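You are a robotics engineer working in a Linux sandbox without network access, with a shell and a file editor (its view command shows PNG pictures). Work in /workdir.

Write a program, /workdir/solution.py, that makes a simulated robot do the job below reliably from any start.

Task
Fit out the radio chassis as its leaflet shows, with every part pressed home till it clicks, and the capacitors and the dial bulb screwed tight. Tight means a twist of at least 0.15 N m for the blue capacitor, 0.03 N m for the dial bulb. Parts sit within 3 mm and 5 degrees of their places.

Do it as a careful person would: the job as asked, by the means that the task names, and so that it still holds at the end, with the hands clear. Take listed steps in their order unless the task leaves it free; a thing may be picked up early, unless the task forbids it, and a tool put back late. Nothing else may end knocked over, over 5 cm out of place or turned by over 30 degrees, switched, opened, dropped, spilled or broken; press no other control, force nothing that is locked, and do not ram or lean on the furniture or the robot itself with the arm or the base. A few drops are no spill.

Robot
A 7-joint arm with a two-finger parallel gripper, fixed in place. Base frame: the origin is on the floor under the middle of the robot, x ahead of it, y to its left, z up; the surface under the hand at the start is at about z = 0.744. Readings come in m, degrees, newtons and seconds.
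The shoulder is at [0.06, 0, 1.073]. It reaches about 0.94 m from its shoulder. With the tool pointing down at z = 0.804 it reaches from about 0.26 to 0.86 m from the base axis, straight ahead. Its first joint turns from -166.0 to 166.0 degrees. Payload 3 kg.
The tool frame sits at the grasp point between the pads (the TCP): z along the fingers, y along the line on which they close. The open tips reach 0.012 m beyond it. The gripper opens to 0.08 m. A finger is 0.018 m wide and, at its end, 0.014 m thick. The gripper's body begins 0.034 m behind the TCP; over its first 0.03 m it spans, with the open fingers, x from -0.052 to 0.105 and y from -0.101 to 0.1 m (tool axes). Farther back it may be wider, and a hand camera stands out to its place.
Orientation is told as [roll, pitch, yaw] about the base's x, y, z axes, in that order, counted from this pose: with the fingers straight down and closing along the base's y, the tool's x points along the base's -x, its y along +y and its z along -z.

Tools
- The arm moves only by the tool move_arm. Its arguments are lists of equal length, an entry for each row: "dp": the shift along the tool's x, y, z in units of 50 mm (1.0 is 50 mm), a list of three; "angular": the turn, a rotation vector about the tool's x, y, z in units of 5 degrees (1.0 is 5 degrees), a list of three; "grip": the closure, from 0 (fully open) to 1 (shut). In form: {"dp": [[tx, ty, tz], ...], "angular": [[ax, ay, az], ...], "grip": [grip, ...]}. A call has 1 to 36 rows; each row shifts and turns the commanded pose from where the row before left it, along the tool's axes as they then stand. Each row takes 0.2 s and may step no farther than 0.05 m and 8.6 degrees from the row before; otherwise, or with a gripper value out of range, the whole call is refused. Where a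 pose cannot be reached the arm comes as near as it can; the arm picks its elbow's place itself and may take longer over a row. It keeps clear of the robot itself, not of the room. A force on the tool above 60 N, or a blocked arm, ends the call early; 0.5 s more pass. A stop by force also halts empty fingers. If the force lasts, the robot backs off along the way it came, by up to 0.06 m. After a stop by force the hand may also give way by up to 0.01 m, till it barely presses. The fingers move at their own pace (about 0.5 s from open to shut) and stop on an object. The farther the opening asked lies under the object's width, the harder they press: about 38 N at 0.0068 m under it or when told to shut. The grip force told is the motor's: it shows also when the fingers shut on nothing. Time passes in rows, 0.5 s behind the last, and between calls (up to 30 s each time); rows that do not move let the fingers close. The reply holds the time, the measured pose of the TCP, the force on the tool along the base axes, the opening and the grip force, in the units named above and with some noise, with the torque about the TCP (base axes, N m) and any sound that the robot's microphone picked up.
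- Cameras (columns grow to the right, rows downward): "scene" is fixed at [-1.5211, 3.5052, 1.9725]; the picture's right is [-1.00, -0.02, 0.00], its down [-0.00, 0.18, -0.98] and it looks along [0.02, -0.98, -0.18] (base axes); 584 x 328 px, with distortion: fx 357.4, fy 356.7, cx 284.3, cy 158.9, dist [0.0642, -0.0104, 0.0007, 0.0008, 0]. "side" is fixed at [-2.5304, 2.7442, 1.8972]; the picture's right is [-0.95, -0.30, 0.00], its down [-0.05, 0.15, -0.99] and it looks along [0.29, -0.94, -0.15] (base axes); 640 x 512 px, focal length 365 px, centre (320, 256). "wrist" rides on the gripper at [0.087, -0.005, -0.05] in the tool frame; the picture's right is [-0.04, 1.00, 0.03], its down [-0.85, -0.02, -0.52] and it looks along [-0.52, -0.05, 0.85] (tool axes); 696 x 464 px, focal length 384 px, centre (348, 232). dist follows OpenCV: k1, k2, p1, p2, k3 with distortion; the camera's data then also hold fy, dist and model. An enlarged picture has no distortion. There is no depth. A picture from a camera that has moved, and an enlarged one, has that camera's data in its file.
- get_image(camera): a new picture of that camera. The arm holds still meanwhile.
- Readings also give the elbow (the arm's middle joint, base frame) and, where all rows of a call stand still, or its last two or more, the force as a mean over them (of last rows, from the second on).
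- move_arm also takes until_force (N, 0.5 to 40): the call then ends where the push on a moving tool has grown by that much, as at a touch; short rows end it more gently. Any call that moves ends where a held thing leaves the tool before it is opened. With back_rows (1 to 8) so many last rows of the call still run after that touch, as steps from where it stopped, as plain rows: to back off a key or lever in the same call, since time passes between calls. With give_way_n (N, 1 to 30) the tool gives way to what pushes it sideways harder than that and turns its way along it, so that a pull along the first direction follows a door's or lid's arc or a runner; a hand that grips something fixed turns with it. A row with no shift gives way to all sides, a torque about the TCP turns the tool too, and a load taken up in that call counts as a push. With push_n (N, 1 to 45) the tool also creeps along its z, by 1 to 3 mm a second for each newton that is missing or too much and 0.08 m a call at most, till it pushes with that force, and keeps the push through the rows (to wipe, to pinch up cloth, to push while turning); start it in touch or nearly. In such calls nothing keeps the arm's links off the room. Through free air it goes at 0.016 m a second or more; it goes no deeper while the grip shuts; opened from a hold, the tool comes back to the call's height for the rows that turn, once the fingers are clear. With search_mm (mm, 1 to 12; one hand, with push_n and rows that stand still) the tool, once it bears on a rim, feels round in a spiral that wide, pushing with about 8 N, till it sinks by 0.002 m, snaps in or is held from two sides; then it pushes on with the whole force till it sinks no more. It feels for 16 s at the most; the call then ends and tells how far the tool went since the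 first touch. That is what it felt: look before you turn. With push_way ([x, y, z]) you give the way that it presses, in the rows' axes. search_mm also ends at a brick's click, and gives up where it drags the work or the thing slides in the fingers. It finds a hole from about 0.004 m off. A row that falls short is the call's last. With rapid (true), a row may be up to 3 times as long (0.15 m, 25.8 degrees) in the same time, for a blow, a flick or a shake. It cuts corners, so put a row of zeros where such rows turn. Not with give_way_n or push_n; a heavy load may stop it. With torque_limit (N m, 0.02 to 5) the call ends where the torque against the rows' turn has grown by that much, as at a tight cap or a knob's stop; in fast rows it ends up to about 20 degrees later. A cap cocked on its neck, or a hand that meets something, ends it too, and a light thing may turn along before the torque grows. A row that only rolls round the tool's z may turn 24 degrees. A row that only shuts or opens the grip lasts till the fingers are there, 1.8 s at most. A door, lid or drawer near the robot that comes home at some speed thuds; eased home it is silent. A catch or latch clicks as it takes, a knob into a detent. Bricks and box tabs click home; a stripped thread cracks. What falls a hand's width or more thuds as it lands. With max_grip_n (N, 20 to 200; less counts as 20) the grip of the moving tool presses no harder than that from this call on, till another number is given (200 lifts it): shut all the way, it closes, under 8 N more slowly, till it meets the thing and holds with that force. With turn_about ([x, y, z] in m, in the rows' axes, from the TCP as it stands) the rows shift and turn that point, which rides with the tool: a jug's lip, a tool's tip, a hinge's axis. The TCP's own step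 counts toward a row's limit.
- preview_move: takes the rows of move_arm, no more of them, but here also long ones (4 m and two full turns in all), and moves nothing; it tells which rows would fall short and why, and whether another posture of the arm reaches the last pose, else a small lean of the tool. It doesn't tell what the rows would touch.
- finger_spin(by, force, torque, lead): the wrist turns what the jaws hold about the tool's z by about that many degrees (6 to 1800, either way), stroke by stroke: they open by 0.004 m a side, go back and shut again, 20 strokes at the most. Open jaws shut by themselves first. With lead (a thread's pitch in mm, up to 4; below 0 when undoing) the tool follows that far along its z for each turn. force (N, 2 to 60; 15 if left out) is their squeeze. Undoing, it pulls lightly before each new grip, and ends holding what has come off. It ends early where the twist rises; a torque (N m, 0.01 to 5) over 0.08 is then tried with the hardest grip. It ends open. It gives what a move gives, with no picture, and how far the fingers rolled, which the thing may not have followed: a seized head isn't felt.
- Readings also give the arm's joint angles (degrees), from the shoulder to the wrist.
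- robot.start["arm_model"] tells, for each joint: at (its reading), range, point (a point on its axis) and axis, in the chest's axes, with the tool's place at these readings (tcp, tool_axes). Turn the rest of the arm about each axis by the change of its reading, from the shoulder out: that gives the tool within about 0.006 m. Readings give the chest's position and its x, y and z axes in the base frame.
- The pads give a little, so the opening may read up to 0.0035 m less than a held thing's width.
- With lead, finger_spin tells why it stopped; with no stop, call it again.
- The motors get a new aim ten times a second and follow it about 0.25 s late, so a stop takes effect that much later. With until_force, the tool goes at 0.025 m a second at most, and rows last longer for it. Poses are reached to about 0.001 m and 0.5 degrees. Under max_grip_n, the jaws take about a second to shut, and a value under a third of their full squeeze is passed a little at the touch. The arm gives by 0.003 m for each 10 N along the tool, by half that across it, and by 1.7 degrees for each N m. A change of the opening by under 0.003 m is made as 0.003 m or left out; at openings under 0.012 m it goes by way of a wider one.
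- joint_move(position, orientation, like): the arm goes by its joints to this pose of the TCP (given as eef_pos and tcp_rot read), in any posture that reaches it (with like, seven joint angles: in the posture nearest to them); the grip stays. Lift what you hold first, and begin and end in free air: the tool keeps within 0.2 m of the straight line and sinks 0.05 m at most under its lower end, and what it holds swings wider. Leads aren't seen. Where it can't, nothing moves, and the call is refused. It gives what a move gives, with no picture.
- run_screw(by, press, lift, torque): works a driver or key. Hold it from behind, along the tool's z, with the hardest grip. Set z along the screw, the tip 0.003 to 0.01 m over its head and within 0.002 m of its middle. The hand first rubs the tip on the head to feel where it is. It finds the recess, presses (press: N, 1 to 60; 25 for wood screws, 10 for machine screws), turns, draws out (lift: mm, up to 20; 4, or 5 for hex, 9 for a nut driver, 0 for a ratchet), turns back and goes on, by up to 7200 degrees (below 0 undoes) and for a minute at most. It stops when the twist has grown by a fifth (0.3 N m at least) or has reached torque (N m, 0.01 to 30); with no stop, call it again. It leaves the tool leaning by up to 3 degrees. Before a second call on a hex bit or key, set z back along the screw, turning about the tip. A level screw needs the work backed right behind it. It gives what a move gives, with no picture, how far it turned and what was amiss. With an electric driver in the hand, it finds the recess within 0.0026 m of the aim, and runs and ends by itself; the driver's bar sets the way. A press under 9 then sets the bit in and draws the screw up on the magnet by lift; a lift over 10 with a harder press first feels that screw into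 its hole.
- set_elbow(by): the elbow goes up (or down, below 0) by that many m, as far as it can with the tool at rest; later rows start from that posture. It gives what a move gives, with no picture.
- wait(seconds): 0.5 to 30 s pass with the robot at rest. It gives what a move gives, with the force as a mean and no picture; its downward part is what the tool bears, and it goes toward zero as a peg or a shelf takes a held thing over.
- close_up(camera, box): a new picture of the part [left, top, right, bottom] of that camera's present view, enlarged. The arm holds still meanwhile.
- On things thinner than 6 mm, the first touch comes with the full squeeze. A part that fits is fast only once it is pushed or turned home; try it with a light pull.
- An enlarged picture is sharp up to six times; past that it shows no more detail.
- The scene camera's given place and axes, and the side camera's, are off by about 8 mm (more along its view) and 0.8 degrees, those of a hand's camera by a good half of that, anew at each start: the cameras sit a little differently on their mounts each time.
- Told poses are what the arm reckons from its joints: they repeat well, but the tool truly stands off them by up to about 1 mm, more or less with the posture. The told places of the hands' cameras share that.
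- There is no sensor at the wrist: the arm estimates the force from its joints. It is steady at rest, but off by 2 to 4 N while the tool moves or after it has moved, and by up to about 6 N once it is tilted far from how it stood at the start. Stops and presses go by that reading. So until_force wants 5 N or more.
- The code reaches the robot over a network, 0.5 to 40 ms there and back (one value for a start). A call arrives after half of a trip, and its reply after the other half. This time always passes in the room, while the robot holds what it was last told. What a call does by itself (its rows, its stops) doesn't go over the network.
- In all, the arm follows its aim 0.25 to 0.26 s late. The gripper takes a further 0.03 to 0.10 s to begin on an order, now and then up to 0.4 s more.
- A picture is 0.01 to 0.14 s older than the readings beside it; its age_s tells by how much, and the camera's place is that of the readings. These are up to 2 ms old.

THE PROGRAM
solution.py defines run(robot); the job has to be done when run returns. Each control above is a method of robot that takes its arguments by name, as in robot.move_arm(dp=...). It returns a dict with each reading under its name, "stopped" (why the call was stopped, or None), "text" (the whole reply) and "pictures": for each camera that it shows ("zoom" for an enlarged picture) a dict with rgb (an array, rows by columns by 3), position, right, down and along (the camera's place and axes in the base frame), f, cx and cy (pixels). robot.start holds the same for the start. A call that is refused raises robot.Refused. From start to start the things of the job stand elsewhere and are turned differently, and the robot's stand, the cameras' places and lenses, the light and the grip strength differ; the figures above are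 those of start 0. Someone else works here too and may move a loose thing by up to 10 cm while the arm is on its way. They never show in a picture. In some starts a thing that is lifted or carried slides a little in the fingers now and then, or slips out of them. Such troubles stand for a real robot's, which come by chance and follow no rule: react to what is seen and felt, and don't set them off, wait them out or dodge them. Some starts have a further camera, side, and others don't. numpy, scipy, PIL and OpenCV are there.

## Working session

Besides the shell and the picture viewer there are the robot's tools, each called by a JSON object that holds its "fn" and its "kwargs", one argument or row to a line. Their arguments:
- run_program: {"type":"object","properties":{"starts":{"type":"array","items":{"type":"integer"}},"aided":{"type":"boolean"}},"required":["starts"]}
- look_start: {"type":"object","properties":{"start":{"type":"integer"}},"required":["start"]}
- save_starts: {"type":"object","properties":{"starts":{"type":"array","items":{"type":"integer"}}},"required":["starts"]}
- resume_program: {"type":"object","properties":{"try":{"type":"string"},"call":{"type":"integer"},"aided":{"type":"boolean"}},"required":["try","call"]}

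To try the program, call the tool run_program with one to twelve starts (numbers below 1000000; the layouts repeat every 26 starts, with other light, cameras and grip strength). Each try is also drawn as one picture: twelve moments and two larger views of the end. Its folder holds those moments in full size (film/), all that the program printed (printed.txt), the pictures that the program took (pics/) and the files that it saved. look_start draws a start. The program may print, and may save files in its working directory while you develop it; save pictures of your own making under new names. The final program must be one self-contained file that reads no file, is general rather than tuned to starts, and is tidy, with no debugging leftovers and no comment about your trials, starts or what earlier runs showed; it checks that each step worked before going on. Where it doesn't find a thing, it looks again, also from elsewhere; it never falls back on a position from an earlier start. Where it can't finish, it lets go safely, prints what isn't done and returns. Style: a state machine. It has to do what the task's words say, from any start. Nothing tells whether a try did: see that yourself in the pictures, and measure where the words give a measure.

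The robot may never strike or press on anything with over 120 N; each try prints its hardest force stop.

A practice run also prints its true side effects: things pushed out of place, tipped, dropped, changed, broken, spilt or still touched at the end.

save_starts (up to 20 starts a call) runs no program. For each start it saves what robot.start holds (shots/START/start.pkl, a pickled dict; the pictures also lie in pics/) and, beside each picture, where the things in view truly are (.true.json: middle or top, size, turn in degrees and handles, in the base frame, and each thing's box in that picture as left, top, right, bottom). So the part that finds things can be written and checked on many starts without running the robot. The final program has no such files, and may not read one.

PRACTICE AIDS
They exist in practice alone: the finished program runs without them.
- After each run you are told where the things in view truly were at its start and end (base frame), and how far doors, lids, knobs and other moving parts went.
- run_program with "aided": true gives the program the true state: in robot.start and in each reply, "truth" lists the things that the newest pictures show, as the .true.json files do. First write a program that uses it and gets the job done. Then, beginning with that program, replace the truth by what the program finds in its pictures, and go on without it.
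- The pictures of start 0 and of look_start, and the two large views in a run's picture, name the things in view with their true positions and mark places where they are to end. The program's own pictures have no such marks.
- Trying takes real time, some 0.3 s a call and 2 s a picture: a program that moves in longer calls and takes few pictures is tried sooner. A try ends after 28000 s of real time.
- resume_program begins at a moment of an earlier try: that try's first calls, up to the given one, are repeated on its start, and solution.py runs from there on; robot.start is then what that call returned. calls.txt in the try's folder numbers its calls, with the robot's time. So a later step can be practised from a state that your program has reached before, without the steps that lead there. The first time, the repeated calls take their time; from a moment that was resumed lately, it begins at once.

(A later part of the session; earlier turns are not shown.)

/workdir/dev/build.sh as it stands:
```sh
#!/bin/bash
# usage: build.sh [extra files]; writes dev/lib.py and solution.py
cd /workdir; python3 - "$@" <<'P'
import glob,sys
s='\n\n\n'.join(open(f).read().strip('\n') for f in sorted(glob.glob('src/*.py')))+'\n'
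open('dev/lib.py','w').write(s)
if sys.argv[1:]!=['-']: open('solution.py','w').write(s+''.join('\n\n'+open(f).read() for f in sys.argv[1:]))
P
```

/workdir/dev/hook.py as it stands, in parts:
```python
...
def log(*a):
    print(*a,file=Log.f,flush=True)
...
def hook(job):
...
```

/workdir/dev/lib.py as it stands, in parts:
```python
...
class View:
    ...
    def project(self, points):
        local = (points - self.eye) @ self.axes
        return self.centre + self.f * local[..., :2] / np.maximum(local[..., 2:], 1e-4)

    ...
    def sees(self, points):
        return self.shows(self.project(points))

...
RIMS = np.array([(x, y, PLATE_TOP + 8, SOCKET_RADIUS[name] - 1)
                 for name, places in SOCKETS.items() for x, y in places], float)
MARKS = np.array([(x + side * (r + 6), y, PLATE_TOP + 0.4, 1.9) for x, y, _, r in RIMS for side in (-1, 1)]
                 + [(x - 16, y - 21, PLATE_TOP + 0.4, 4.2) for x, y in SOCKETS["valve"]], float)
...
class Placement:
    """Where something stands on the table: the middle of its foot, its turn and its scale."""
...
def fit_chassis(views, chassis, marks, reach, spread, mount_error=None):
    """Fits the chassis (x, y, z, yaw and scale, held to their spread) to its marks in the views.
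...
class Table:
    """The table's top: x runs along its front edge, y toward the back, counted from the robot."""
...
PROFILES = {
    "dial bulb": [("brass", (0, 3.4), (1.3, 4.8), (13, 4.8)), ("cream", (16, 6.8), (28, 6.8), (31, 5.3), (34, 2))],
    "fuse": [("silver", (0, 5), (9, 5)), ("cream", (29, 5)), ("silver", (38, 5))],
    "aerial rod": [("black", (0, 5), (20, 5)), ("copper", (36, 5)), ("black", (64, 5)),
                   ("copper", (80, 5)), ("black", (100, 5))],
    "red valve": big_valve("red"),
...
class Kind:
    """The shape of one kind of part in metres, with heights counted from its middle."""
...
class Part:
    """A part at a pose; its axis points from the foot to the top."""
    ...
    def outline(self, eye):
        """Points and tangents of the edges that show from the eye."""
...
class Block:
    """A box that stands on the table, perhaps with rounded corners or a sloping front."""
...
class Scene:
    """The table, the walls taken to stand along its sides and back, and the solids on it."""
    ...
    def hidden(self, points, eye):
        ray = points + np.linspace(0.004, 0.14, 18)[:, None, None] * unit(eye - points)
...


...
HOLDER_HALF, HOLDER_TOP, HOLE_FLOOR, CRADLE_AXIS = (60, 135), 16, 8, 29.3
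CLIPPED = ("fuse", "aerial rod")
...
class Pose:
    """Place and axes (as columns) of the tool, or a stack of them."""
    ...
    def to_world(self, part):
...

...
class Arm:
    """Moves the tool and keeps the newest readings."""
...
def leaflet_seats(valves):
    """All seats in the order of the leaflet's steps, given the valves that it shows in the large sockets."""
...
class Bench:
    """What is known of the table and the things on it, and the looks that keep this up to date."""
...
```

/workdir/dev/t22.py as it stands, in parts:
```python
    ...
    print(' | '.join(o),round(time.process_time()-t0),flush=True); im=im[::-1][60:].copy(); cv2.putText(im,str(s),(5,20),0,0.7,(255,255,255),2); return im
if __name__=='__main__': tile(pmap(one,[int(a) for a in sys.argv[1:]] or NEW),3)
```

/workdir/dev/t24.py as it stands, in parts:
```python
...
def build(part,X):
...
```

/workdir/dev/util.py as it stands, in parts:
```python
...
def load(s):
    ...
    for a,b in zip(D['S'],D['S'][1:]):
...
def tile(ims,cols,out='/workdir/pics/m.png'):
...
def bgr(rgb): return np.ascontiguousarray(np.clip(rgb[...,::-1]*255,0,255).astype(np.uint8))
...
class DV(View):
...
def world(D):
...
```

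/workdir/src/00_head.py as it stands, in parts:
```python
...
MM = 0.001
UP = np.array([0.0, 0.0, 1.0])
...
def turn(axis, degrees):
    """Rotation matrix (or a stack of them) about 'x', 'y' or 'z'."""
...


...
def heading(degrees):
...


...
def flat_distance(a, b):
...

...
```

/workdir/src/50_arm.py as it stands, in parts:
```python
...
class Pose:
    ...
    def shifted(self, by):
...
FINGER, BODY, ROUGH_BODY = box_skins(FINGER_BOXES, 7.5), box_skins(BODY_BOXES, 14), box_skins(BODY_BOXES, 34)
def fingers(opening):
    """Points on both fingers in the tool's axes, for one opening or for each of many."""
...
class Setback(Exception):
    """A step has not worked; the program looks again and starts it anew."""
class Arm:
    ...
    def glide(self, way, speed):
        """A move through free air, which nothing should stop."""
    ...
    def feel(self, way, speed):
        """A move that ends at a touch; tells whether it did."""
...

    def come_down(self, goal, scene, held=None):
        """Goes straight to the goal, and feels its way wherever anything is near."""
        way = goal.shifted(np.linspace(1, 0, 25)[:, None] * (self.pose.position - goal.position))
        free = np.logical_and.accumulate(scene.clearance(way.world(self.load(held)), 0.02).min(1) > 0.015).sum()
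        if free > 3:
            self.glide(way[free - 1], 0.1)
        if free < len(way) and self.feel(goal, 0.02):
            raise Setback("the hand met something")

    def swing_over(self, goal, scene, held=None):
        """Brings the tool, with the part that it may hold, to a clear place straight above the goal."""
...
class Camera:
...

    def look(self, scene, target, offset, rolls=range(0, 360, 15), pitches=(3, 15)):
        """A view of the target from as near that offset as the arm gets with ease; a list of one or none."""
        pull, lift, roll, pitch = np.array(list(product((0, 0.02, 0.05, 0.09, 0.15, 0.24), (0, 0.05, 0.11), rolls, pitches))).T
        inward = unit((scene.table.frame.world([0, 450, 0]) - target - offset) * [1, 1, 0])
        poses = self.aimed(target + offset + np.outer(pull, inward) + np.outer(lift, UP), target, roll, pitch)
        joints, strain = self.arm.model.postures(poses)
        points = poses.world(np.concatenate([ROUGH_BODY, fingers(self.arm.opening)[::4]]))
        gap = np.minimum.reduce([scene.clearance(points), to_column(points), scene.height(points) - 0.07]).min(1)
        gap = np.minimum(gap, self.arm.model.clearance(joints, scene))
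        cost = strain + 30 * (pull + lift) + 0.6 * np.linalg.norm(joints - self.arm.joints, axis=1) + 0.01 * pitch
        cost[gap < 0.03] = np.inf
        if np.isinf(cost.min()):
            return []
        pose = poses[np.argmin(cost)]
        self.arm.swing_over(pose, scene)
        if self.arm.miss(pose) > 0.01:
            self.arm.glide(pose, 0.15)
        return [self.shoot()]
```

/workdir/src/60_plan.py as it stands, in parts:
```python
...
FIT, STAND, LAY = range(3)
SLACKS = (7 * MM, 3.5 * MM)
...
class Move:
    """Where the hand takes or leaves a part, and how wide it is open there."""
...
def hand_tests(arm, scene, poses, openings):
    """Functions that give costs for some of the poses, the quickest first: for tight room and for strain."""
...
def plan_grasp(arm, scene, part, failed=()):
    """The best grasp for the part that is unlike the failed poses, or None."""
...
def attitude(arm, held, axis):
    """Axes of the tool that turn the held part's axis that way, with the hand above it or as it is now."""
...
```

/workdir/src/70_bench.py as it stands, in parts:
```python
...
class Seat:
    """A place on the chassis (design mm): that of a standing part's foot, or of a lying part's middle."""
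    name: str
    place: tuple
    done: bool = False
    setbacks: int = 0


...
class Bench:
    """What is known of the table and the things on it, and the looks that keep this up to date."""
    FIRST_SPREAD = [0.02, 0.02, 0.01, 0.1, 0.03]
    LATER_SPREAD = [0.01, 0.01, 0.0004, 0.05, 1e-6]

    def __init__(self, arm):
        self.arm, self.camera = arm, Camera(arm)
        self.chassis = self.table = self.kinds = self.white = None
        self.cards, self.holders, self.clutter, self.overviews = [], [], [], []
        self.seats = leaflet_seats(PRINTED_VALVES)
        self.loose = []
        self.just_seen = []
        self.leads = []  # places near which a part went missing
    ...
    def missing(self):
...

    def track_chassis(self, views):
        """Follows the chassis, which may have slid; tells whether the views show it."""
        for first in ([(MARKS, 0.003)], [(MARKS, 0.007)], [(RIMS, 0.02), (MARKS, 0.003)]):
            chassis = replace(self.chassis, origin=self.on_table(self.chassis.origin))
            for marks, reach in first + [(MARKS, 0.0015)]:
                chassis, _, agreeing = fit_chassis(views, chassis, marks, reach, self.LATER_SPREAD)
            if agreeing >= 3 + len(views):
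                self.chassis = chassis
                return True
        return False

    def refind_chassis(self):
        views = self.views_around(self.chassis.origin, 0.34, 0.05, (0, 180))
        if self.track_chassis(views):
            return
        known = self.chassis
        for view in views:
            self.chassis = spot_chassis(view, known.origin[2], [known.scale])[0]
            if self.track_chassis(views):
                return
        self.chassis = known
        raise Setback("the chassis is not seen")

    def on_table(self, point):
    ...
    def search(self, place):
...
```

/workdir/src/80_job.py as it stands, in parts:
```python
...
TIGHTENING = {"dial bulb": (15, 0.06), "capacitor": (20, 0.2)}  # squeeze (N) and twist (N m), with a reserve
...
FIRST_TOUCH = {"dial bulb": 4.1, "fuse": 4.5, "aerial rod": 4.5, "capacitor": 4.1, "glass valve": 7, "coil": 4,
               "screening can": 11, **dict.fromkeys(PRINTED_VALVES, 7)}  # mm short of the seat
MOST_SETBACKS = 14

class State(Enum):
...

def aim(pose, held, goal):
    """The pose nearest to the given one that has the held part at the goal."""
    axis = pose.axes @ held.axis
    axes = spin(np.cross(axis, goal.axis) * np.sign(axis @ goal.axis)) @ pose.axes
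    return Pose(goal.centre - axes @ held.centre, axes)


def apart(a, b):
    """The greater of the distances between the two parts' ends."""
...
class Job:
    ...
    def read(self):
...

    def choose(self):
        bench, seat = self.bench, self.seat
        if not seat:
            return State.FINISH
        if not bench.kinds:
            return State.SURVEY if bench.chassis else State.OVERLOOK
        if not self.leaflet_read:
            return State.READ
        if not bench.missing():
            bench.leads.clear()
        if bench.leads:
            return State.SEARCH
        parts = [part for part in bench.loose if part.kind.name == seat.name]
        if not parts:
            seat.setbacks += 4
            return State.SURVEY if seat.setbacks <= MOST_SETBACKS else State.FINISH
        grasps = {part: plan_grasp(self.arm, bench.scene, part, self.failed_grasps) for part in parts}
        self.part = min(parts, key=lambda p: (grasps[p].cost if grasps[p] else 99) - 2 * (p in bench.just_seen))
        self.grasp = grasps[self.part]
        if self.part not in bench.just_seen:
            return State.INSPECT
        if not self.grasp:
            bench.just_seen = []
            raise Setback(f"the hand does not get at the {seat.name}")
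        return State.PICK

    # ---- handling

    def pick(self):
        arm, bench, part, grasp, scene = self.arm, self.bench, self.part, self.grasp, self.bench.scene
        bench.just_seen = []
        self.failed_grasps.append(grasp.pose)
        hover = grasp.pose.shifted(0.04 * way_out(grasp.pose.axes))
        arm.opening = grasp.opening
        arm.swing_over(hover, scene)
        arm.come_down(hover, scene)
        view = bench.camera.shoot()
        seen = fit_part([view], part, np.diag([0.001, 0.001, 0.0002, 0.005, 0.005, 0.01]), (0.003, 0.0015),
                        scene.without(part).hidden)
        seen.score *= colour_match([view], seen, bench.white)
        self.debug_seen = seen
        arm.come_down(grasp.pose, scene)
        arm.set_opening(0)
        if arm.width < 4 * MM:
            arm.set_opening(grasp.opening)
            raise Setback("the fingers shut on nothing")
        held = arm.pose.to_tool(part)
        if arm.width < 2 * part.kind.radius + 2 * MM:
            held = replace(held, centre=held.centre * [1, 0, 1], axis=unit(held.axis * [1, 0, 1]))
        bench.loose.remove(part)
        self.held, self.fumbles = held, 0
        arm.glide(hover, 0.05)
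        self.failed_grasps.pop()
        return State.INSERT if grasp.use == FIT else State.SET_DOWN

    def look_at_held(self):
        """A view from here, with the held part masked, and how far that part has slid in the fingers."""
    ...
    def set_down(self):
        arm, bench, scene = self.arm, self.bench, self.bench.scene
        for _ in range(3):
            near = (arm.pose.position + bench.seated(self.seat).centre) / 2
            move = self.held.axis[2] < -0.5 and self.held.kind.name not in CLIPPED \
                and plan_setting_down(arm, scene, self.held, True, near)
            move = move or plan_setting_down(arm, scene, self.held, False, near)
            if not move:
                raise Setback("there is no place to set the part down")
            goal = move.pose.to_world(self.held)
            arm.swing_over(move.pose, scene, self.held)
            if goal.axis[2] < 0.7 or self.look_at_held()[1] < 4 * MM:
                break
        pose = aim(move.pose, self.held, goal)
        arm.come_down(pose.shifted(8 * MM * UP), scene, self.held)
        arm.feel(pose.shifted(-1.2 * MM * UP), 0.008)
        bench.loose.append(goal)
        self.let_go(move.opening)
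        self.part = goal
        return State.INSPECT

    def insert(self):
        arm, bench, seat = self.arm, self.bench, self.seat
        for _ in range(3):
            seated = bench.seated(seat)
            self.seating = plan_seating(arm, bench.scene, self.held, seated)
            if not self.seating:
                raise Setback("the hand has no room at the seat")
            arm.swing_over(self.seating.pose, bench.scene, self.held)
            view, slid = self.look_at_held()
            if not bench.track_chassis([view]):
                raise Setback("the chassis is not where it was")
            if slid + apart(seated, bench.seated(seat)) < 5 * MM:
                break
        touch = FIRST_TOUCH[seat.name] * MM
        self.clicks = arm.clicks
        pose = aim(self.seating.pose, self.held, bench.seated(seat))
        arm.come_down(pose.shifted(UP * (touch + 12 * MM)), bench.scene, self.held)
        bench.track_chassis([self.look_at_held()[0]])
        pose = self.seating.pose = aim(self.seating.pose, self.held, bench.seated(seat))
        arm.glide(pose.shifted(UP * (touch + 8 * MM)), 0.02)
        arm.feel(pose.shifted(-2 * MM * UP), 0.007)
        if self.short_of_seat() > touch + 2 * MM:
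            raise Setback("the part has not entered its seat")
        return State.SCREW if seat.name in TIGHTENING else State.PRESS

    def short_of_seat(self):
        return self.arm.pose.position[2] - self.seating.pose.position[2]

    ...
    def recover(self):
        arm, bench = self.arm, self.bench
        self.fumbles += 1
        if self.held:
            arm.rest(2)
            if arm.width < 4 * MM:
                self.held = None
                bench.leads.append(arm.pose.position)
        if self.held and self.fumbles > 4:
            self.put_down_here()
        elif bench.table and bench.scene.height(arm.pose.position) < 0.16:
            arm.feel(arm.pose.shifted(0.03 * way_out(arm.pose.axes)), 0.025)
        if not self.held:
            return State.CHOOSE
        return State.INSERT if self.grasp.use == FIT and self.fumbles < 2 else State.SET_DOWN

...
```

```bash
cd /workdir; head -48 runs/021_start4/log.txt | cut -c1-420; echo; head -50 runs/021_start9/log.txt | cut -c1-420; ls runs/021_start4 runs/021_start4/pics | head -20; ls runs/021_start4/pics | wc -l; cat runs/021_start4/pics/$(ls runs/021_start4/pics | grep json | tail -1)
```

```text
[0s #0 p0 cpu0] OVERLOOK dial bulb
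[26s #20 p6 cpu4] SURVEY dial bulb
   found [('grey valve', 0.68), ('screening can', 0.68), ('dial bulb', 0.75), ('red valve', 0.61), ('capacitor', 0.61), ('coil', 0.58), ('screening can', 0.57), ('capacitor', 0.59), ('screening can', 0.54), ('gold valve', 0.54), ('aerial rod', 0.67), ('coil', 0.52), ('glass valve', 0.5), ('glass valve', 0.5), ('glass valve', 0.47), ('fuse', 0.52)] scale 0.982541296822202
[138s #121 p39 cpu29] READ dial bulb
    ['grey valve', 'gold valve', 'red valve']
[163s #124 p40 cpu30] INSPECT dial bulb
   saw dial bulb s0.78 tilt 87 (true 90) err [0.  0.5 0.6]
   grasp dial bulb use2 c9.3 skew0 lean0 tw0 along6 roll0 bite4 w13.3 open27
[170s #130 p42 cpu30] PICK dial bulb
   hover dial bulb s0.82 tilt 87 (true 90) err [ 0.1  0.4 -0.5] | prior dial bulb s0.78 tilt 87 (true 90) err [-0.1  0.5 -0.5] | width 0.0115
[180s #138 p43 cpu30] SET_DOWN dial bulb
      #143 move_arm {'until_force': 7} [ 112.9 -498.1  747.6] F [1.6, -0.6, 1.9] T [0.1, 0.22, 0.3] w 0.0115 | stopped in row 6: UF
[189s #145 p43 cpu30] INSPECT dial bulb
   saw dial bulb s0.77 tilt 88 (true 90) err [-0.6  0.3  0.4]
   grasp dial bulb use1 c4.6 skew0 lean50 tw0 along13 roll0 bite4 w13.3 open27
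[197s #152 p45 cpu31] PICK dial bulb
   hover dial bulb s0.77 tilt 88 (true 90) err [0.7 0.3 0.1] | prior dial bulb s0.77 tilt 88 (true 90) err [0.7 0.  0.2] | width 0.0109
[208s #161 p46 cpu31] SET_DOWN dial bulb
   held dial bulb s0.68 tilt 0 (true 1) err [ 0.3 -0.1  0.2] | prior  [ 0.6  0.  -0.2] slid 0.3
[220s #170 p47 cpu31] INSPECT dial bulb
   saw dial bulb s0.63 tilt 0 (true 0) err [ 0.2  0.2 -0.4]
   grasp dial bulb use0 c0.5 skew0 lean90 tw0 along14 roll240 biteinf w13.4 open27
[230s #177 p49 cpu32] PICK dial bulb
   hover dial bulb s0.61 tilt 0 (true 0) err [-0.5  0.5  0.3] | prior dial bulb s0.63 tilt 0 (true 0) err [0.1 0.3 0.4] | width 0.0121
[240s #185 p50 cpu32] INSERT dial bulb
   held dial bulb s0.65 tilt 0 (true 0) err [0.5 1.  0.1] | prior  [0.4 0.7 0.4] slid 0.5
   chassis True moved [0.  0.2 0.2] -0.05 err [-0.4  0.9]
   held dial bulb s0.76 tilt 0 (true 0) err [0.2 0.4 0.6] | prior  [0.3 0.4 0.5] slid 0.1
   chassis True moved [-0.  -0.3 -0.1] -0.05 err [-0.4  0.6]
      #195 move_arm {'until_force': 7} [ 464.2 -454.6  811.5] F [1.1, 0.5, 2.2] T [-0.07, 0.2, 0.12] w 0.0121 | stopped in row 9: UF
   short 3.4 aside [-0.2  0.1]
[253s #195 p52 cpu32] SCREW dial bulb
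      #196 finger_spin {'by': 1400, 'lead': 1.5, 'force': 15, 'torque': 0.06} [ 464.4 -454.5  808.2] F [0.9, -1.2, -0.1] T [0.01, 0.17, 0.16] w 0.0214 | mean force: [0.93, -1.22, -0.06] / fingers rolled: 788.0 / strokes: 7 / stopped: the twist at the wrist rose to the torque asked for
[317s #198 p52 cpu32] CHECK dial bulb
   chassis True moved [ 0.2  0.  -0.3] -0.18 err [0.8 0.6]
   check dial bulb s0.54 tilt 0 (true 0) err [0.2 1.  0.5] design [-55.1   0.1  66. ]
[318s #200 p53 cpu32] INSPECT fuse
   saw aerial rod s0.68 tilt 90 (true 9) err [-0.2  0.6 -0.6]
   saw fuse s0.67 tilt 90 (true 9) err [ 0.   0.3 -0.2]
   grasp fuse use0 c1.8 skew0 lean-20 tw180 along0 roll0 bite3 w9.8 open24
[326s #206 p55 cpu33] PICK fuse
   hover fuse s0.70 tilt 90 (true 9) err [0.  0.3 0.2] | prior fuse s0.67 tilt 90 (true 9) err [-0.3  0.2  0.1] | width 0.0081
[336s #214 p56 cpu33] INSERT fuse
   held fuse s0.63 tilt 90 (true 10) err [-0.5 -0.2  0.2] | prior  [-0.7 -0.5 -0.3] slid 0.5
   chassis False moved [0. 0. 0.] 0.0 err [0.8 0.6]
   !! SETBACK the chassis is not where it was [ 0.425 -0.502  0.836] [-45.  31.  -7. 113. -29.  35. -77.]
[340s #218 p57 cpu33] RECOVER fuse
[343s #220 p57 cpu33] INSERT fuse

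[0s #0 p0 cpu0] OVERLOOK dial bulb
[28s #20 p6 cpu4] SURVEY dial bulb
   found [('screening can', 0.66), ('screening can', 0.61), ('coil', 0.56), ('grey valve', 0.55), ('gold valve', 0.54), ('screening can', 0.52), ('coil', 0.51), ('dial bulb', 0.6), ('red valve', 0.49), ('capacitor', 0.49), ('aerial rod', 0.59), ('capacitor', 0.39), ('fuse', 0.44), ('glass valve', 0.35), ('glass valve', 0.34), ('glass valve', 0.33)] scale 0.9422360611402215
[135s #119 p39 cpu29] READ dial bulb
    ['gold valve', 'grey valve', 'red valve']
[161s #122 p40 cpu30] INSPECT dial bulb
   saw screening can s0.64 tilt 89 (true 90) err [0.1 0.3 0.1]
   saw dial bulb s0.61 tilt 88 (true 90) err [0.1 0.4 0.6]
   grasp dial bulb use2 c9.0 skew0 lean0 tw180 along6 roll0 bite3 w12.8 open27
[170s #129 p42 cpu30] PICK dial bulb
   hover dial bulb s0.47 tilt 88 (true 90) err [-0.4 -0.6 -0.6] | prior dial bulb s0.61 tilt 88 (true 90) err [-0.3 -0.2 -0.6] | width 0.011
[180s #137 p43 cpu31] SET_DOWN dial bulb
[191s #144 p43 cpu31] INSPECT dial bulb
   saw dial bulb s0.65 tilt 89 (true 90) err [-0.9 -0.   1. ]
   grasp dial bulb use1 c5.1 skew0 lean35 tw180 along13 roll0 bite3 w12.8 open27
[198s #151 p45 cpu31] PICK dial bulb
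   hover dial bulb s0.52 tilt 89 (true 90) err [ 0.8  0.2 -1.7] | prior dial bulb s0.65 tilt 89 (true 90) err [ 0.1  0.2 -1.3] | width 0.0112
[210s #159 p46 cpu31] SET_DOWN dial bulb
   held dial bulb s0.64 tilt 1 (true 2) err [-1.4 -0.4  2.1] | prior  [ 0.1 -0.1 -0.7] slid 3.3
[223s #168 p47 cpu31] INSPECT dial bulb
   saw dial bulb s0.54 tilt 0 (true 0) err [-0.2 -0.5 -0.5]
   grasp dial bulb use0 c0.3 skew0 lean90 tw0 along13 roll110 biteinf w12.8 open27
[234s #174 p49 cpu32] PICK dial bulb
   hover dial bulb s0.51 tilt 0 (true 0) err [-0.1 -0.2  0.5] | prior dial bulb s0.54 tilt 0 (true 0) err [ 0.  -0.5  0.5] | width 0.0118
[243s #182 p50 cpu32] INSERT dial bulb
   held dial bulb s0.69 tilt 0 (true 0) err [0.5 0.  0. ] | prior  [0.4 0.4 0.2] slid 0.1
   chassis True moved [ 0.2  0.1 -0.1] -0.07 err [0.2 0. ]
   held dial bulb s0.54 tilt 0 (true 0) err [ 0.1  0.2 -0.1] | prior  [0.2 0.1 0. ] slid 0.2
   chassis True moved [-0.1  0.1  0.1] 0.02 err [0.1 0.2]
      #192 move_arm {'until_force': 7} [610.8 111.9 822.4] F [-1.3, -0.6, -0.3] T [-0.04, -0.15, 0.07] w 0.0118 | stopped in row 7: UF
   short 3.6 aside [-0.7 -0. ]
[255s #192 p52 cpu32] SCREW dial bulb
      #193 finger_spin {'by': 1400, 'lead': 1.5, 'force': 15, 'torque': 0.06} [610.8 112.  819.1] F [0.9, -1.4, -1.4] T [0.17, -0.05, 0.0] w 0.0209 | mean force: [0.86, -1.39, -1.28] / fingers rolled: 772.0 / strokes: 7 / stopped: the twist at the wrist rose to the torque asked for
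[318s #195 p52 cpu32] CHECK dial bulb
   chassis True moved [-0.2  0.  -0.1] 0.2 err [-0.1  0.2]
   check dial bulb s0.57 tilt 0 (true 0) err [0.2 0.2 0.3] design [-55.1  -0.2  65.8]
[318s #197 p53 cpu32] INSPECT fuse
   saw aerial rod s0.64 tilt 89 (true 9) err [ 0.   0.1 -0.5]
   saw fuse s0.58 tilt 90 (true 27) err [0.1 0.5 0.9]
   grasp fuse use0 c1.7 skew0 lean-20 tw180 along0 roll0 bite3 w9.4 open23
[327s #203 p55 cpu33] PICK fuse
   hover fuse s0.80 tilt 90 (true 27) err [ 0.9  0.1 -0.7] | prior fuse s0.58 tilt 90 (true 27) err [ 0.8  0.1 -0.7] | width 0.0078
[338s #211 p56 cpu33] INSERT fuse
   held fuse s0.63 tilt 90 (true 26) err [ 1.1 -0.6 -0.8] | prior  [ 1.  -0.7 -1.5] slid 0.7
   chassis False moved [0. 0. 0.] 0.0 err [-0.1  0.2]
   !! SETBACK the chassis is not where it was [0.6   0.171 0.881] [ 19.  20.  -5. 123.  34.  41.  67.]
[344s #215 p57 cpu34] RECOVER fuse
[347s #217 p57 cpu34] INSERT fuse
   held fuse s0.65 tilt 90 (true 27) err [ 1.1 -0.5 -1. ] | prior  [ 1.2 -0.4 -1. ] slid 0.2
   chassis False moved [0. 0. 0.] 0.0 err [-0.1  0.2]
runs/021_start4:
calls.txt
film
film.png
log.pkl
log.txt
pics
printed.txt
solution.py

runs/021_start4/pics:
000_scene.json
000_scene.png
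000_side.json
000_side.png
000_wrist.json
000_wrist.png
006_wrist.json
006_wrist.png
009_wrist.json
190
{"position": [0.3824, -0.5612, 0.9416], "right": [-0.7455, 0.6646, 0.0508], "down": [0.6409, 0.6937, 0.3289], "along": [0.1833, 0.2778, -0.943], "f": 375.2, "cx": 348.0, "cy": 232.0, "age_s": 0.106}
```

```bash
cd /workdir && cat > dev/rl.py <<'E'
from util import *
import glob,json,types
class Run:
    def __init__(s,name):
        s.dir=glob.glob(f'/workdir/runs/{name}')[0] if not name.startswith('/') else name
        D=pickle.load(open(s.dir+'/log.pkl','rb')); s.data,s.start=D['data'],D['start']
        s.files=[f for f in sorted(glob.glob(s.dir+'/pics/*_wrist.png'),key=lambda f:int(os.path.basename(f).split('_')[0]))][1:]; s.K=None
    def rec(s,n): return s.data[n-1]
    def pose(s,n): return Pose(s.rec(n)['p'],s.rec(n)['R'])
    def view(s,n):
        f=s.files[n-1]; p=json.load(open(f[:-4]+'.json')); p['rgb']=cv2.imread(f)[...,::-1]
        return DV(p,s.pose(n),s.rec(n)['w'],s.data[-1]['err'])
    def chassis(s,n): return Placement(**s.rec(n)['chassis'])
    def kinds(s):
        s.K=s.K or {n:Kind(n,s.data[-1]['chassis']['scale']) for n in PROFILES}; return s.K
    def part(s,t): return Part(s.kinds()[t[0]],*t[1:])
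    def bench(s,n):
        r=s.rec(n); b=Bench.__new__(Bench); b.arm=Arm(types.SimpleNamespace(start=s.start)); b.arm.pose=s.pose(n); b.arm.joints=r['q']; b.arm.width=r['w']
        b.chassis=s.chassis(n); b.table=Table(Placement(**r['table'][0]),*r['table'][1:]); b.kinds=s.kinds(); b.white=r['white']; b.cards=[Placement(**k) for k in r['cards']]
        b.holders=[Block(Placement(**h),(-60,60),(-135,135),HOLDER_TOP) for h in r['holders']]; b.clutter=[]; b.loose=[s.part(t) for t in r['loose']]; b.seats=leaflet_seats(r['names'][5:8]); b.leads=[]; b.just_seen=[]
        for x,d in zip(b.seats,r['done']): x.done=d
        return b
def show(v,parts=(),pts=(),label='',gain=1.2):
    im=bgr(v.rgb*gain)
    for p in parts:
        for u in v.project(p.outline(v.eye)[0]): cv2.circle(im,np.int32(np.clip(u.round(),-9,999)),1,(0,255,0),-1)
    for u in (v.project(np.array(pts)) if len(pts) else []): cv2.circle(im,np.int32(np.clip(u.round(),-99,999)),9,(0,0,255))
    cv2.putText(im,label,(4,18),0,0.6,(255,255,255),2); return im
if __name__=='__main__':
    ims=[]
    for a in sys.argv[1:]:
        if not a.isdigit(): R=Run(a); continue
        n=int(a); r=R.rec(n); P=[R.part(t) for t in r['loose']]+([R.pose(n).to_world(R.part(r['held']))] if r['held'] else [])
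        v=R.view(n); ims.append(show(v,[p for p in P if (p.centre-v.eye)@v.axes[:,2]>0.03],R.chassis(n).world(MARKS[:,:3]) if r['chassis'] else [],f"{n} {r['state']}"))
    tile(ims,min(len(ims),3 if len(ims)!=4 else 2))
E
export OMP_NUM_THREADS=1; python3 dev/rl.py 021_start4 52 56 57 021_start9 47 53 57
```

```text
(no output)
```

View /workdir/pics/m.png

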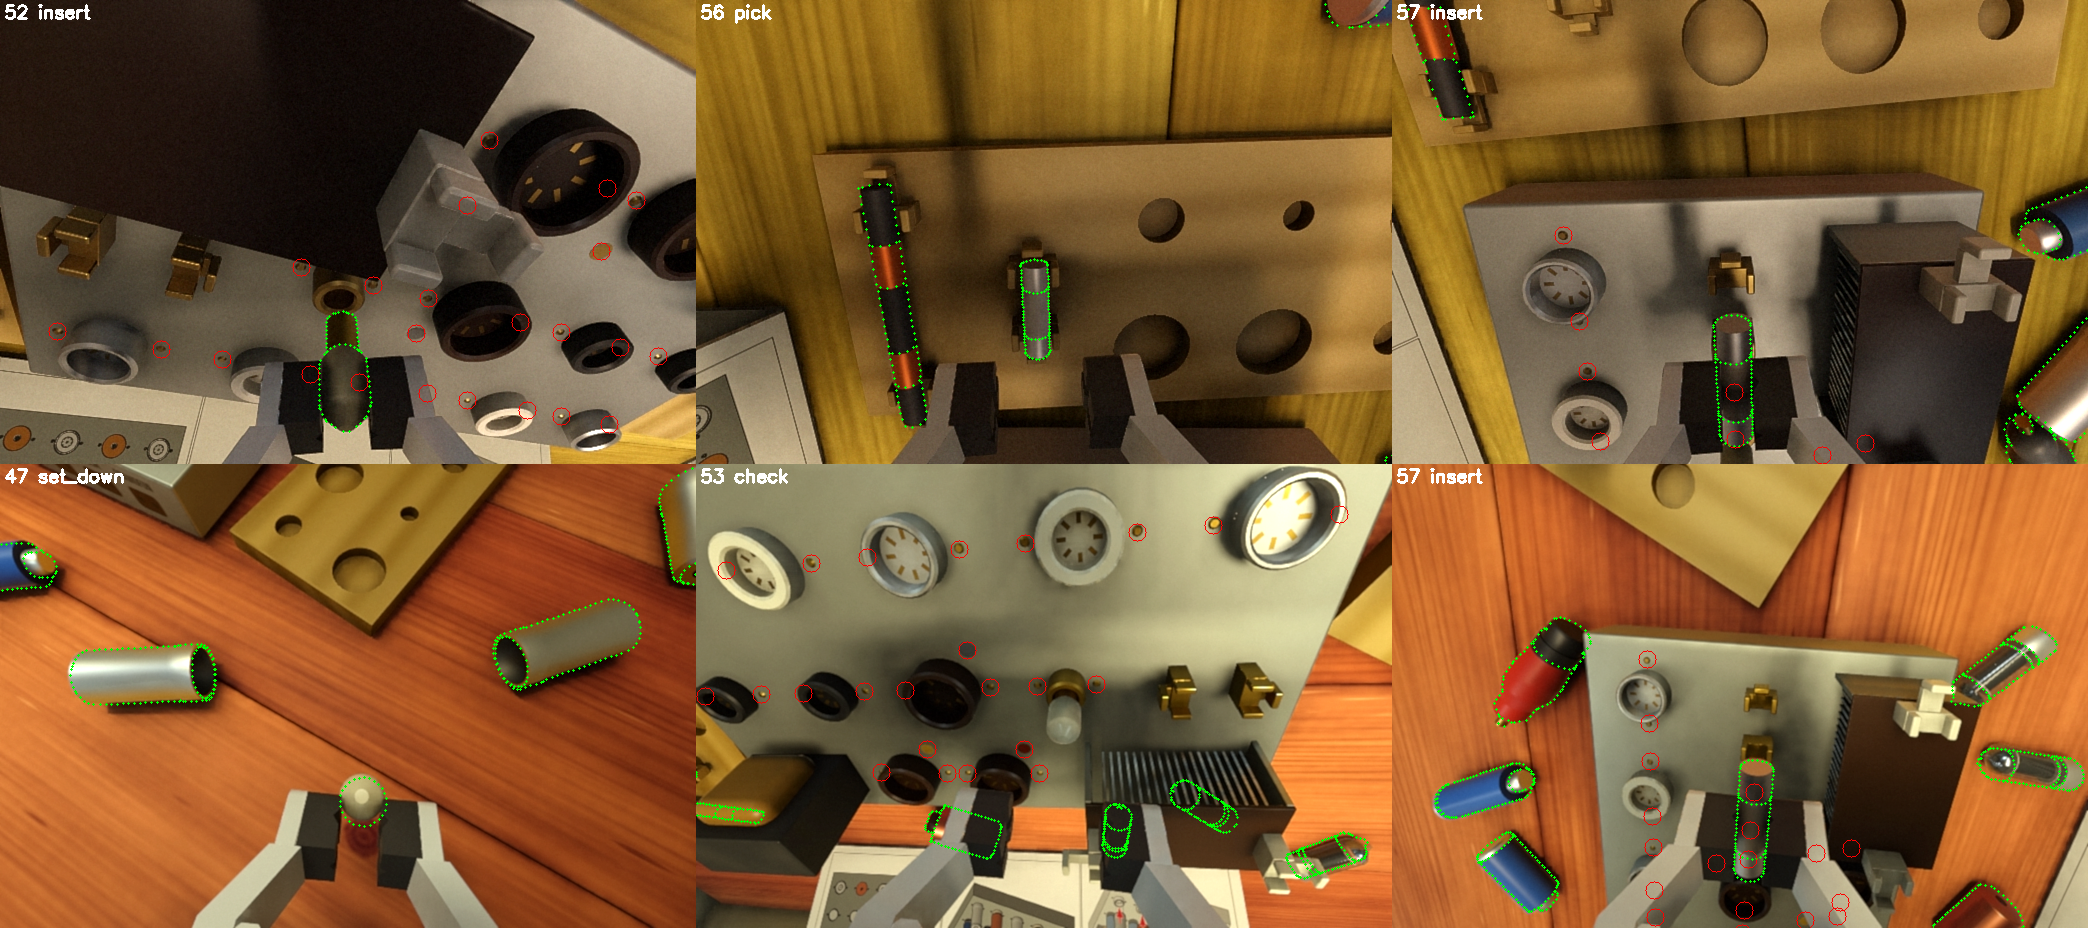

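```bash
cd /workdir && cat > dev/ed.py <<'E'
import re
def sub(f,a,b,n=1):
    f='/workdir/'+(f if '/' in f else 'src/'+f); s=open(f).read(); assert a in s,(f,a); open(f,'w').write(s.replace(a,b,n))
def put(f,code):
    """replace the def/class with the same name and indent"""
    f='/workdir/'+(f if '/' in f else 'src/'+f); s=open(f).read(); code=code.strip('\n')+'\n'
    m=re.match(r'( *)(def|class) (\w+)',code); ind=m.group(1)
    r=re.search(rf'^{ind}{m.group(2)} {m.group(3)}\b.*\n(?:(?:\n*{ind} +\S.*\n))*',s,re.M); assert r,(f,m.group(3))
    open(f,'w').write(s[:r.start()]+code+s[r.end():])
E
cd dev && python3 - <<'E'
from ed import *
put('70_bench.py','''
    def track_chassis(self, views):
        """Follows the chassis, which may have slid; tells whether the views show it."""
        for first in ([], [(MARKS, 0.006)], [(RIMS, 0.02), (MARKS, 0.003)]):
            chassis = replace(self.chassis, origin=self.on_table(self.chassis.origin))
            for marks, reach in first + [(MARKS, 0.002)]:
                spread = [reach / 2, reach / 2, 0.0004, 2 * reach, 1e-6]
                chassis, _, agreeing = fit_chassis(views, chassis, marks, reach, spread)
            points, scene = self.chassis.world(MARKS[:, :3]), self.scene
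            in_sight = sum((view.sees(points) & ~scene.hidden(points, view.eye)).sum() for view in views)
            if agreeing >= max(4 if first else 2, in_sight / 2):
                self.chassis = chassis
                return True
        return False
''')
sub('70_bench.py','    LATER_SPREAD = [0.01, 0.01, 0.0004, 0.05, 1e-6]\n','')
sub('70_bench.py','''    def refind_chassis(self):
        views = self.views_around(self.chassis.origin, 0.34, 0.05, (0, 180))''','''    def refind_chassis(self, held):
        views = self.views_around(self.chassis.origin, 0.34, 0.05, (0, 180), held)''')
put('70_bench.py','''
    def views_around(self, place, height, aside, bearings, held=None):
        return [view for bearing in bearings
                for view in self.camera.look(self.scene, place, height * UP + aside * heading(bearing), held=held)]
''')
sub('50_arm.py','pitches=(3, 15)):','held=None):')
sub('50_arm.py','rolls, pitches))).T','rolls, (3, 15)))).T')
sub('50_arm.py','poses.world(np.concatenate([ROUGH_BODY, fingers(self.arm.opening)[::4]]))','poses.world(self.arm.load(held))')
sub('50_arm.py','self.arm.swing_over(pose, scene)','self.arm.swing_over(pose, scene, held)')
put('60_plan.py','''
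def plan_seating(arm, scene, held, seated, blindness):
    """The best pose of the hand that has the held part where the seated one is to be, or None."""
    yaws = [0, 180] if held.kind.name in CLIPPED else range(0, 360, 10)
    yaw, slack = np.array(list(product(yaws, SLACKS))).T
    axes = turn("z", yaw) @ attitude(arm, held, seated.axis)
    poses, openings = Pose(seated.centre - axes @ held.centre, axes), arm.width + 2 * slack
    tests = hand_tests(arm, scene, poses.shifted(UP * 3 * MM * (held.kind.name in CLIPPED)), openings)
    tests.append(lambda some: [3 * blindness(poses[i].shifted(0.02 * UP)) for i in some])
    best, total = choose(1.0 * (slack < 5 * MM), tests)
    return Move(poses[best], openings[best], total) if np.isfinite(total) else None
''')
sub('70_bench.py','''    def refind_chassis''','''    def blindness(self, pose):
        """From 0 to 1: how few of the chassis's marks the camera would see with the tool at the pose."""
        mount, points = self.camera.mount, self.chassis.world(MARKS[:, :3])
        eye = pose.position + pose.axes @ mount.position
        right, down, along = ((points - eye) @ pose.axes @ mount.axes).T
        in_sight = (np.abs(right) < 0.8 * along) & (np.abs(down + 0.12 * along) < 0.4 * along)
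        return 0.7 ** (in_sight & ~self.scene.hidden(points, eye)).sum()

    def refind_chassis''')
sub('70_bench.py','    setbacks: int = 0\n','    cleared: bool = False  # of loose parts that it would hem in\n    setbacks: int = 0\n')
put('80_job.py','''
    def insert(self):
        arm, bench, seat = self.arm, self.bench, self.seat
        for attempt in range(4):
            seated = bench.seated(seat)
            self.seating = plan_seating(arm, bench.scene, self.held, seated, bench.blindness)
            if not self.seating:
                raise Setback("the hand has no room at the seat")
            arm.swing_over(self.seating.pose, bench.scene, self.held)
            view, slid = self.look_at_held()
            if not bench.track_chassis([view]) and attempt == 0:
                bench.refind_chassis(self.held)
            elif slid + apart(seated, bench.seated(seat)) < 5 * MM:
                break
        touch = FIRST_TOUCH[seat.name] * MM
        self.clicks = arm.clicks
        pose = aim(self.seating.pose, self.held, bench.seated(seat))
        arm.glide(Pose(np.append(pose.position[:2], arm.pose.position[2]), pose.axes), 0.03)
        arm.come_down(pose.shifted(UP * (touch + 12 * MM)), bench.scene, self.held)
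        bench.track_chassis([self.look_at_held()[0]])
        pose = self.seating.pose = aim(self.seating.pose, self.held, bench.seated(seat))
        arm.glide(pose.shifted(UP * (touch + 8 * MM)), 0.02)
        arm.feel(pose.shifted(-2 * MM * UP), 0.007)
        if self.short_of_seat() > touch + 2 * MM:
            raise Setback("the part has not entered its seat")
        return State.SCREW if seat.name in TIGHTENING else State.PRESS
''')
put('80_job.py','''
    def choose(self):
        bench, seat = self.bench, self.seat
        if not seat:
            return State.FINISH
        if not bench.kinds:
            return State.SURVEY if bench.chassis else State.OVERLOOK
        if not self.leaflet_read:
            return State.READ
        if not bench.missing():
            bench.leads.clear()
        if bench.leads:
            return State.SEARCH
        parts = self.hemmed_in() or [part for part in bench.loose if part.kind.name == seat.name]
        if not parts:
            seat.setbacks += 4
            return State.SURVEY if seat.setbacks <= MOST_SETBACKS else State.FINISH
        grasps = {part: plan_grasp(self.arm, bench.scene, part, self.failed_grasps) for part in parts}
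        self.part = min(parts, key=lambda part: cost_of(grasps[part]) - 2 * (part in bench.just_seen))
        self.grasp = grasps[self.part]
        if self.part not in bench.just_seen:
            return State.INSPECT
        if not self.grasp:
            bench.just_seen = []
            raise Setback(f"the hand does not get at the {seat.name}")
        return State.PICK

    def hemmed_in(self):
        """The loose parts that would be hard to get at once the next seat is filled."""
        seat, now, parts = self.seat, self.bench.scene, []
        seated = self.bench.seated(seat)
        for part in self.bench.loose:
            if not seat.cleared and flat_distance(part.centre, seated.centre) < 0.2:
                later = cost_of(plan_grasp(self.arm, Scene(now.table, now.solids + [seated]), part))
                if later > 12 and later > cost_of(plan_grasp(self.arm, now, part)) + 1:
                    parts.append(part)
        seat.cleared = not parts
        return parts
''')
sub('80_job.py','def aim(','''def cost_of(move):
    return move.cost if move else 99


def aim(''')
sub('80_job.py','return State.INSERT if grasp.use == FIT else State.SET_DOWN','return self.with_held()\n\n    def with_held(self):\n        ready = self.grasp.use == FIT and self.held.kind.name == self.seat.name and self.fumbles < 2\n        return State.INSERT if ready else State.SET_DOWN')
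sub('80_job.py','''        if not self.held:
            return State.CHOOSE
        return State.INSERT if self.grasp.use == FIT and self.fumbles < 2 else State.SET_DOWN''','''        return self.with_held() if self.held else State.CHOOSE''')
sub('80_job.py','pose.shifted(-1.2 * MM * UP), 0.008','pose.shifted(-3 * MM * UP), 0.007')
sub('80_job.py','MOST_SETBACKS = 14','MOST_SETBACKS = 7')
E
cd .. && dev/build.sh dev/hook.py && python3 -c "import solution"
```

```text
(no output)
```

{"fn": "run_program", "kwargs": {
  "starts": [4,9,0,7],
  "aided": true
}}

```text
start 4: the program ran to its end; ended at 4642 s after 3649 calls; force stops 0; side effects: none; picture: runs/022_start4/film.png
truly, at the start (base frame, m): radio chassis middle [0.499, -0.413, 0.781], turned 51.0 degrees; red valve middle [0.35, -0.17, 0.747], turned 151.0 degrees; gold valve middle [0.702, -0.231, 0.781], turned 92.0 degrees; grey valve middle [0.367, -0.279, 0.747], turned 150.0 degrees; small glass valve middle [0.582, -0.025, 0.741], turned 152.0 degrees; small glass valve middle [0.534, -0.041, 0.741], turned 118.0 degrees; screening can middle [0.321, -0.322, 0.747], turned 108.0 degrees; copper coil middle [0.386, -0.109, 0.746], turned 23.0 degrees; copper coil middle [0.622, -0.241, 0.77], turned 133.0 degrees; black aerial rod middle [0.429, -0.662, 0.759], turned 54.0 degrees; valve holder middle [0.638, -0.216, 0.738], turned -130.0 degrees; parts holder middle [0.342, -0.6, 0.746], turned -126.0 degrees
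truly, at the end (base frame, m): radio chassis middle [0.498, -0.413, 0.781], turned 51.0 degrees; gold valve middle [0.479, -0.338, 0.82], turned 68.0 degrees; screening can middle [0.321, -0.322, 0.747], turned 108.0 degrees; screening can middle [0.141, -0.364, 0.747], turned 61.0 degrees; copper coil middle [0.376, -0.171, 0.762], turned -34.0 degrees; valve holder middle [0.638, -0.216, 0.738], turned -130.0 degrees; letter e block middle [0.64, -0.008, 0.743], turned -129.0 degrees
pick: the fingers shut on nothing
set_down: stopped in row 2: the held thing left the tool; the commanded pose is now the measured one
pick: the place is out of reach
pick: the place is out of reach
pick: the place is out of reach
press: the part does not click
pick: the place is out of reach
pick: the place is out of reach
set_down: stopped in row 2: the held thing left the tool; the commanded pose is now the measured one
set_down: stopped in row 2: the held thing left the tool; the commanded pose is now the measured one
pick: stopped in row 4: the held thing left the tool; the commanded pose is now the measured one
set_down: stopped in row 2: the held thing left the tool; the commanded pose is now the measured one
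set_down: stopped in row 4: the held thing left the tool; the commanded pose is now the measured one
pick: stopped in row 4: the held thing left the tool; the commanded pose is now the measured one
Not fitted: coil, screening can, screening can, screening can

start 9: the program ran to its end; ended at 18082 s after 15304 calls; force stops 0; side effects: none; picture: runs/022_start9/film.png
truly, at the start (base frame, m): radio chassis middle [0.621, 0.061, 0.794], turned -80.0 degrees; red valve middle [0.46, 0.148, 0.76], turned 128.0 degrees; grey valve middle [0.732, 0.426, 0.761], turned 24.0 degrees; gold valve middle [0.49, 0.391, 0.76], turned 44.0 degrees; small glass valve middle [0.771, 0.172, 0.755], turned -178.0 degrees; small glass valve middle [0.773, 0.341, 0.755], turned 146.0 degrees; small glass valve middle [0.727, 0.222, 0.755], turned -120.0 degrees; copper coil middle [0.794, 0.042, 0.76], turned -104.0 degrees; copper coil middle [0.477, 0.289, 0.783], turned 51.0 degrees; blue capacitor middle [0.426, 0.05, 0.758], turned -147.0 degrees; blue capacitor middle [0.454, -0.023, 0.758], turned 136.0 degrees; dial bulb middle [0.753, -0.282, 0.751], turned 98.0 degrees; white fuse middle [0.746, -0.178, 0.772], turned 91.0 degrees; black aerial rod middle [0.797, -0.177, 0.772], turned 91.0 degrees; valve holder middle [0.482, 0.317, 0.753], turned -108.0 degrees; letter e block middle [0.491, 0.467, 0.756], turned -64.0 degrees
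truly, at the end (base frame, m): radio chassis middle [0.621, 0.061, 0.794], turned -80.0 degrees; red valve middle [0.679, 0.081, 0.832], turned 69.0 degrees; grey valve middle [0.688, 0.029, 0.831], turned -142.0 degrees; gold valve middle [0.622, 0.056, 0.831], turned -130.0 degrees; small glass valve middle [0.561, 0.05, 0.819], turned -117.0 degrees; small glass valve middle [0.583, -0.069, 0.819], turned -155.0 degrees; screening can middle [0.54, 0.169, 0.82], turned -59.0 degrees; screening can middle [0.561, 0.05, 0.82], turned -63.0 degrees; screening can middle [0.582, -0.069, 0.82], turned -103.0 degrees; copper coil middle [0.572, -0.009, 0.82], turned -140.0 degrees; blue capacitor middle [0.642, -0.06, 0.824], turned 141.0 degrees; blue capacitor middle [0.632, -0.002, 0.824], turned 131.0 degrees; dial bulb middle [0.611, 0.112, 0.806], turned 0.0 degrees; black aerial rod middle [0.663, 0.169, 0.841], turned 100.0 degrees; parts holder middle [0.694, -0.179, 0.76], turned -89.0 degrees; radio leaflet middle [0.93, 0.102, 0.871], turned -79.0 degrees
pick: the place is out of reach
pick: stopped in row 5: the held thing left the tool; the commanded pose is now the measured one
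pick: the place is out of reach
pick: stopped in row 5: the held thing left the tool; the commanded pose is now the measured one
pick: the fingers shut on nothing
pick: stopped in row 5: the held thing left the tool; the commanded pose is now the measured one
pick: the place is out of reach
pick: stopped in row 5: the held thing left the tool; the commanded pose is now the measured one
pick: stopped in row 4: the held thing left the tool; the commanded pose is now the measured one
choose: the hand does not get at the glass valve
All parts are fitted.

start 0: the program did not end by itself; ended at 40482 s after 35472 calls; force stops 0; side effects: dial bulb is still touched; picture: runs/022_start0/film.png
truly, at the start (base frame, m): radio chassis middle [0.62, -0.012, 0.793], turned -87.0 degrees; gold valve middle [0.763, 0.106, 0.76], turned -32.0 degrees; grey valve middle [0.785, 0.258, 0.76], turned -124.0 degrees; screening can middle [0.841, -0.391, 0.76], turned -166.0 degrees; screening can middle [0.796, -0.159, 0.76], turned 119.0 degrees; screening can middle [0.808, -0.281, 0.76], turned -112.0 degrees; blue capacitor middle [0.595, -0.441, 0.758], turned 78.0 degrees; blue capacitor middle [0.468, -0.083, 0.758], turned -139.0 degrees; dial bulb middle [0.439, -0.382, 0.751], turned 152.0 degrees; white fuse middle [0.664, -0.266, 0.772], turned 95.0 degrees; black aerial rod middle [0.715, -0.262, 0.772], turned 95.0 degrees; parts holder middle [0.613, -0.27, 0.759], turned -85.0 degrees
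truly, at the end (base frame, m): radio chassis middle [0.62, -0.012, 0.793], turned -87.0 degrees; grey valve middle [0.785, 0.258, 0.76], turned -124.0 degrees; dial bulb middle [0.376, 0.233, 0.761], turned 112.0 degrees; valve holder middle [0.624, 0.226, 0.752], turned -88.0 degrees; star block middle [0.663, 0.455, 0.756], turned -84.0 degrees; iron type frame middle [0.555, 0.606, 0.755], turned -85.0 degrees

start 7: the program ran to its end; ended at 2171 s after 1426 calls; force stops 0; side effects: none; picture: runs/022_start7/film.png
truly, at the start (base frame, m): radio chassis middle [0.644, -0.126, 0.795], turned 80.0 degrees; red valve middle [0.506, 0.17, 0.762], turned 172.0 degrees; gold valve middle [0.826, 0.038, 0.762], turned -128.0 degrees; grey valve middle [0.566, 0.18, 0.762], turned 98.0 degrees; small glass valve middle [0.585, 0.259, 0.756], turned 82.0 degrees; small glass valve middle [0.529, 0.039, 0.756], turned 46.0 degrees; small glass valve middle [0.518, 0.107, 0.756], turned 129.0 degrees; copper coil middle [0.537, 0.269, 0.761], turned 142.0 degrees; copper coil middle [0.502, -0.101, 0.761], turned 167.0 degrees; blue capacitor middle [0.783, -0.274, 0.76], turned -151.0 degrees; dial bulb middle [0.463, -0.215, 0.753], turned 122.0 degrees; black aerial rod middle [0.722, -0.377, 0.774], turned 90.0 degrees
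truly, at the end (base frame, m): radio chassis middle [0.643, -0.125, 0.795], turned 80.0 degrees; red valve middle [0.581, -0.126, 0.833], turned -103.0 degrees; gold valve middle [0.591, -0.072, 0.833], turned -99.0 degrees; grey valve middle [0.643, -0.12, 0.833], turned -125.0 degrees; small glass valve middle [0.723, -0.016, 0.82], turned 30.0 degrees; small glass valve middle [0.682, -0.254, 0.82], turned -121.0 degrees; small glass valve middle [0.702, -0.135, 0.82], turned -120.0 degrees; screening can middle [0.682, -0.254, 0.821], turned -22.0 degrees; screening can middle [0.737, -0.493, 0.762], turned -149.0 degrees; copper coil middle [0.692, -0.194, 0.822], turned 41.0 degrees; copper coil middle [0.712, -0.075, 0.822], turned -152.0 degrees; blue capacitor middle [0.653, -0.062, 0.826], turned -97.0 degrees; blue capacitor middle [0.663, -0.004, 0.826], turned -150.0 degrees; dial bulb middle [0.634, -0.176, 0.808], turned 10.0 degrees; white fuse middle [0.624, -0.234, 0.805], turned 80.0 degrees; black aerial rod middle [0.567, -0.213, 0.843], turned -100.0 degrees
set_down: stopped in row 3: the held thing left the tool; the commanded pose is now the measured one
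set_down: stopped in row 1: the held thing left the tool; the commanded pose is now the measured one
pick: stopped in row 4: the held thing left the tool; the commanded pose is now the measured one
press: the part does not click
press: the part does not click
press: the part does not click
press: the part does not click
press: the part does not click
press: the part does not click
press: the part does not click
press: the part does not click
Not fitted: screening can, screening can, screening can
```

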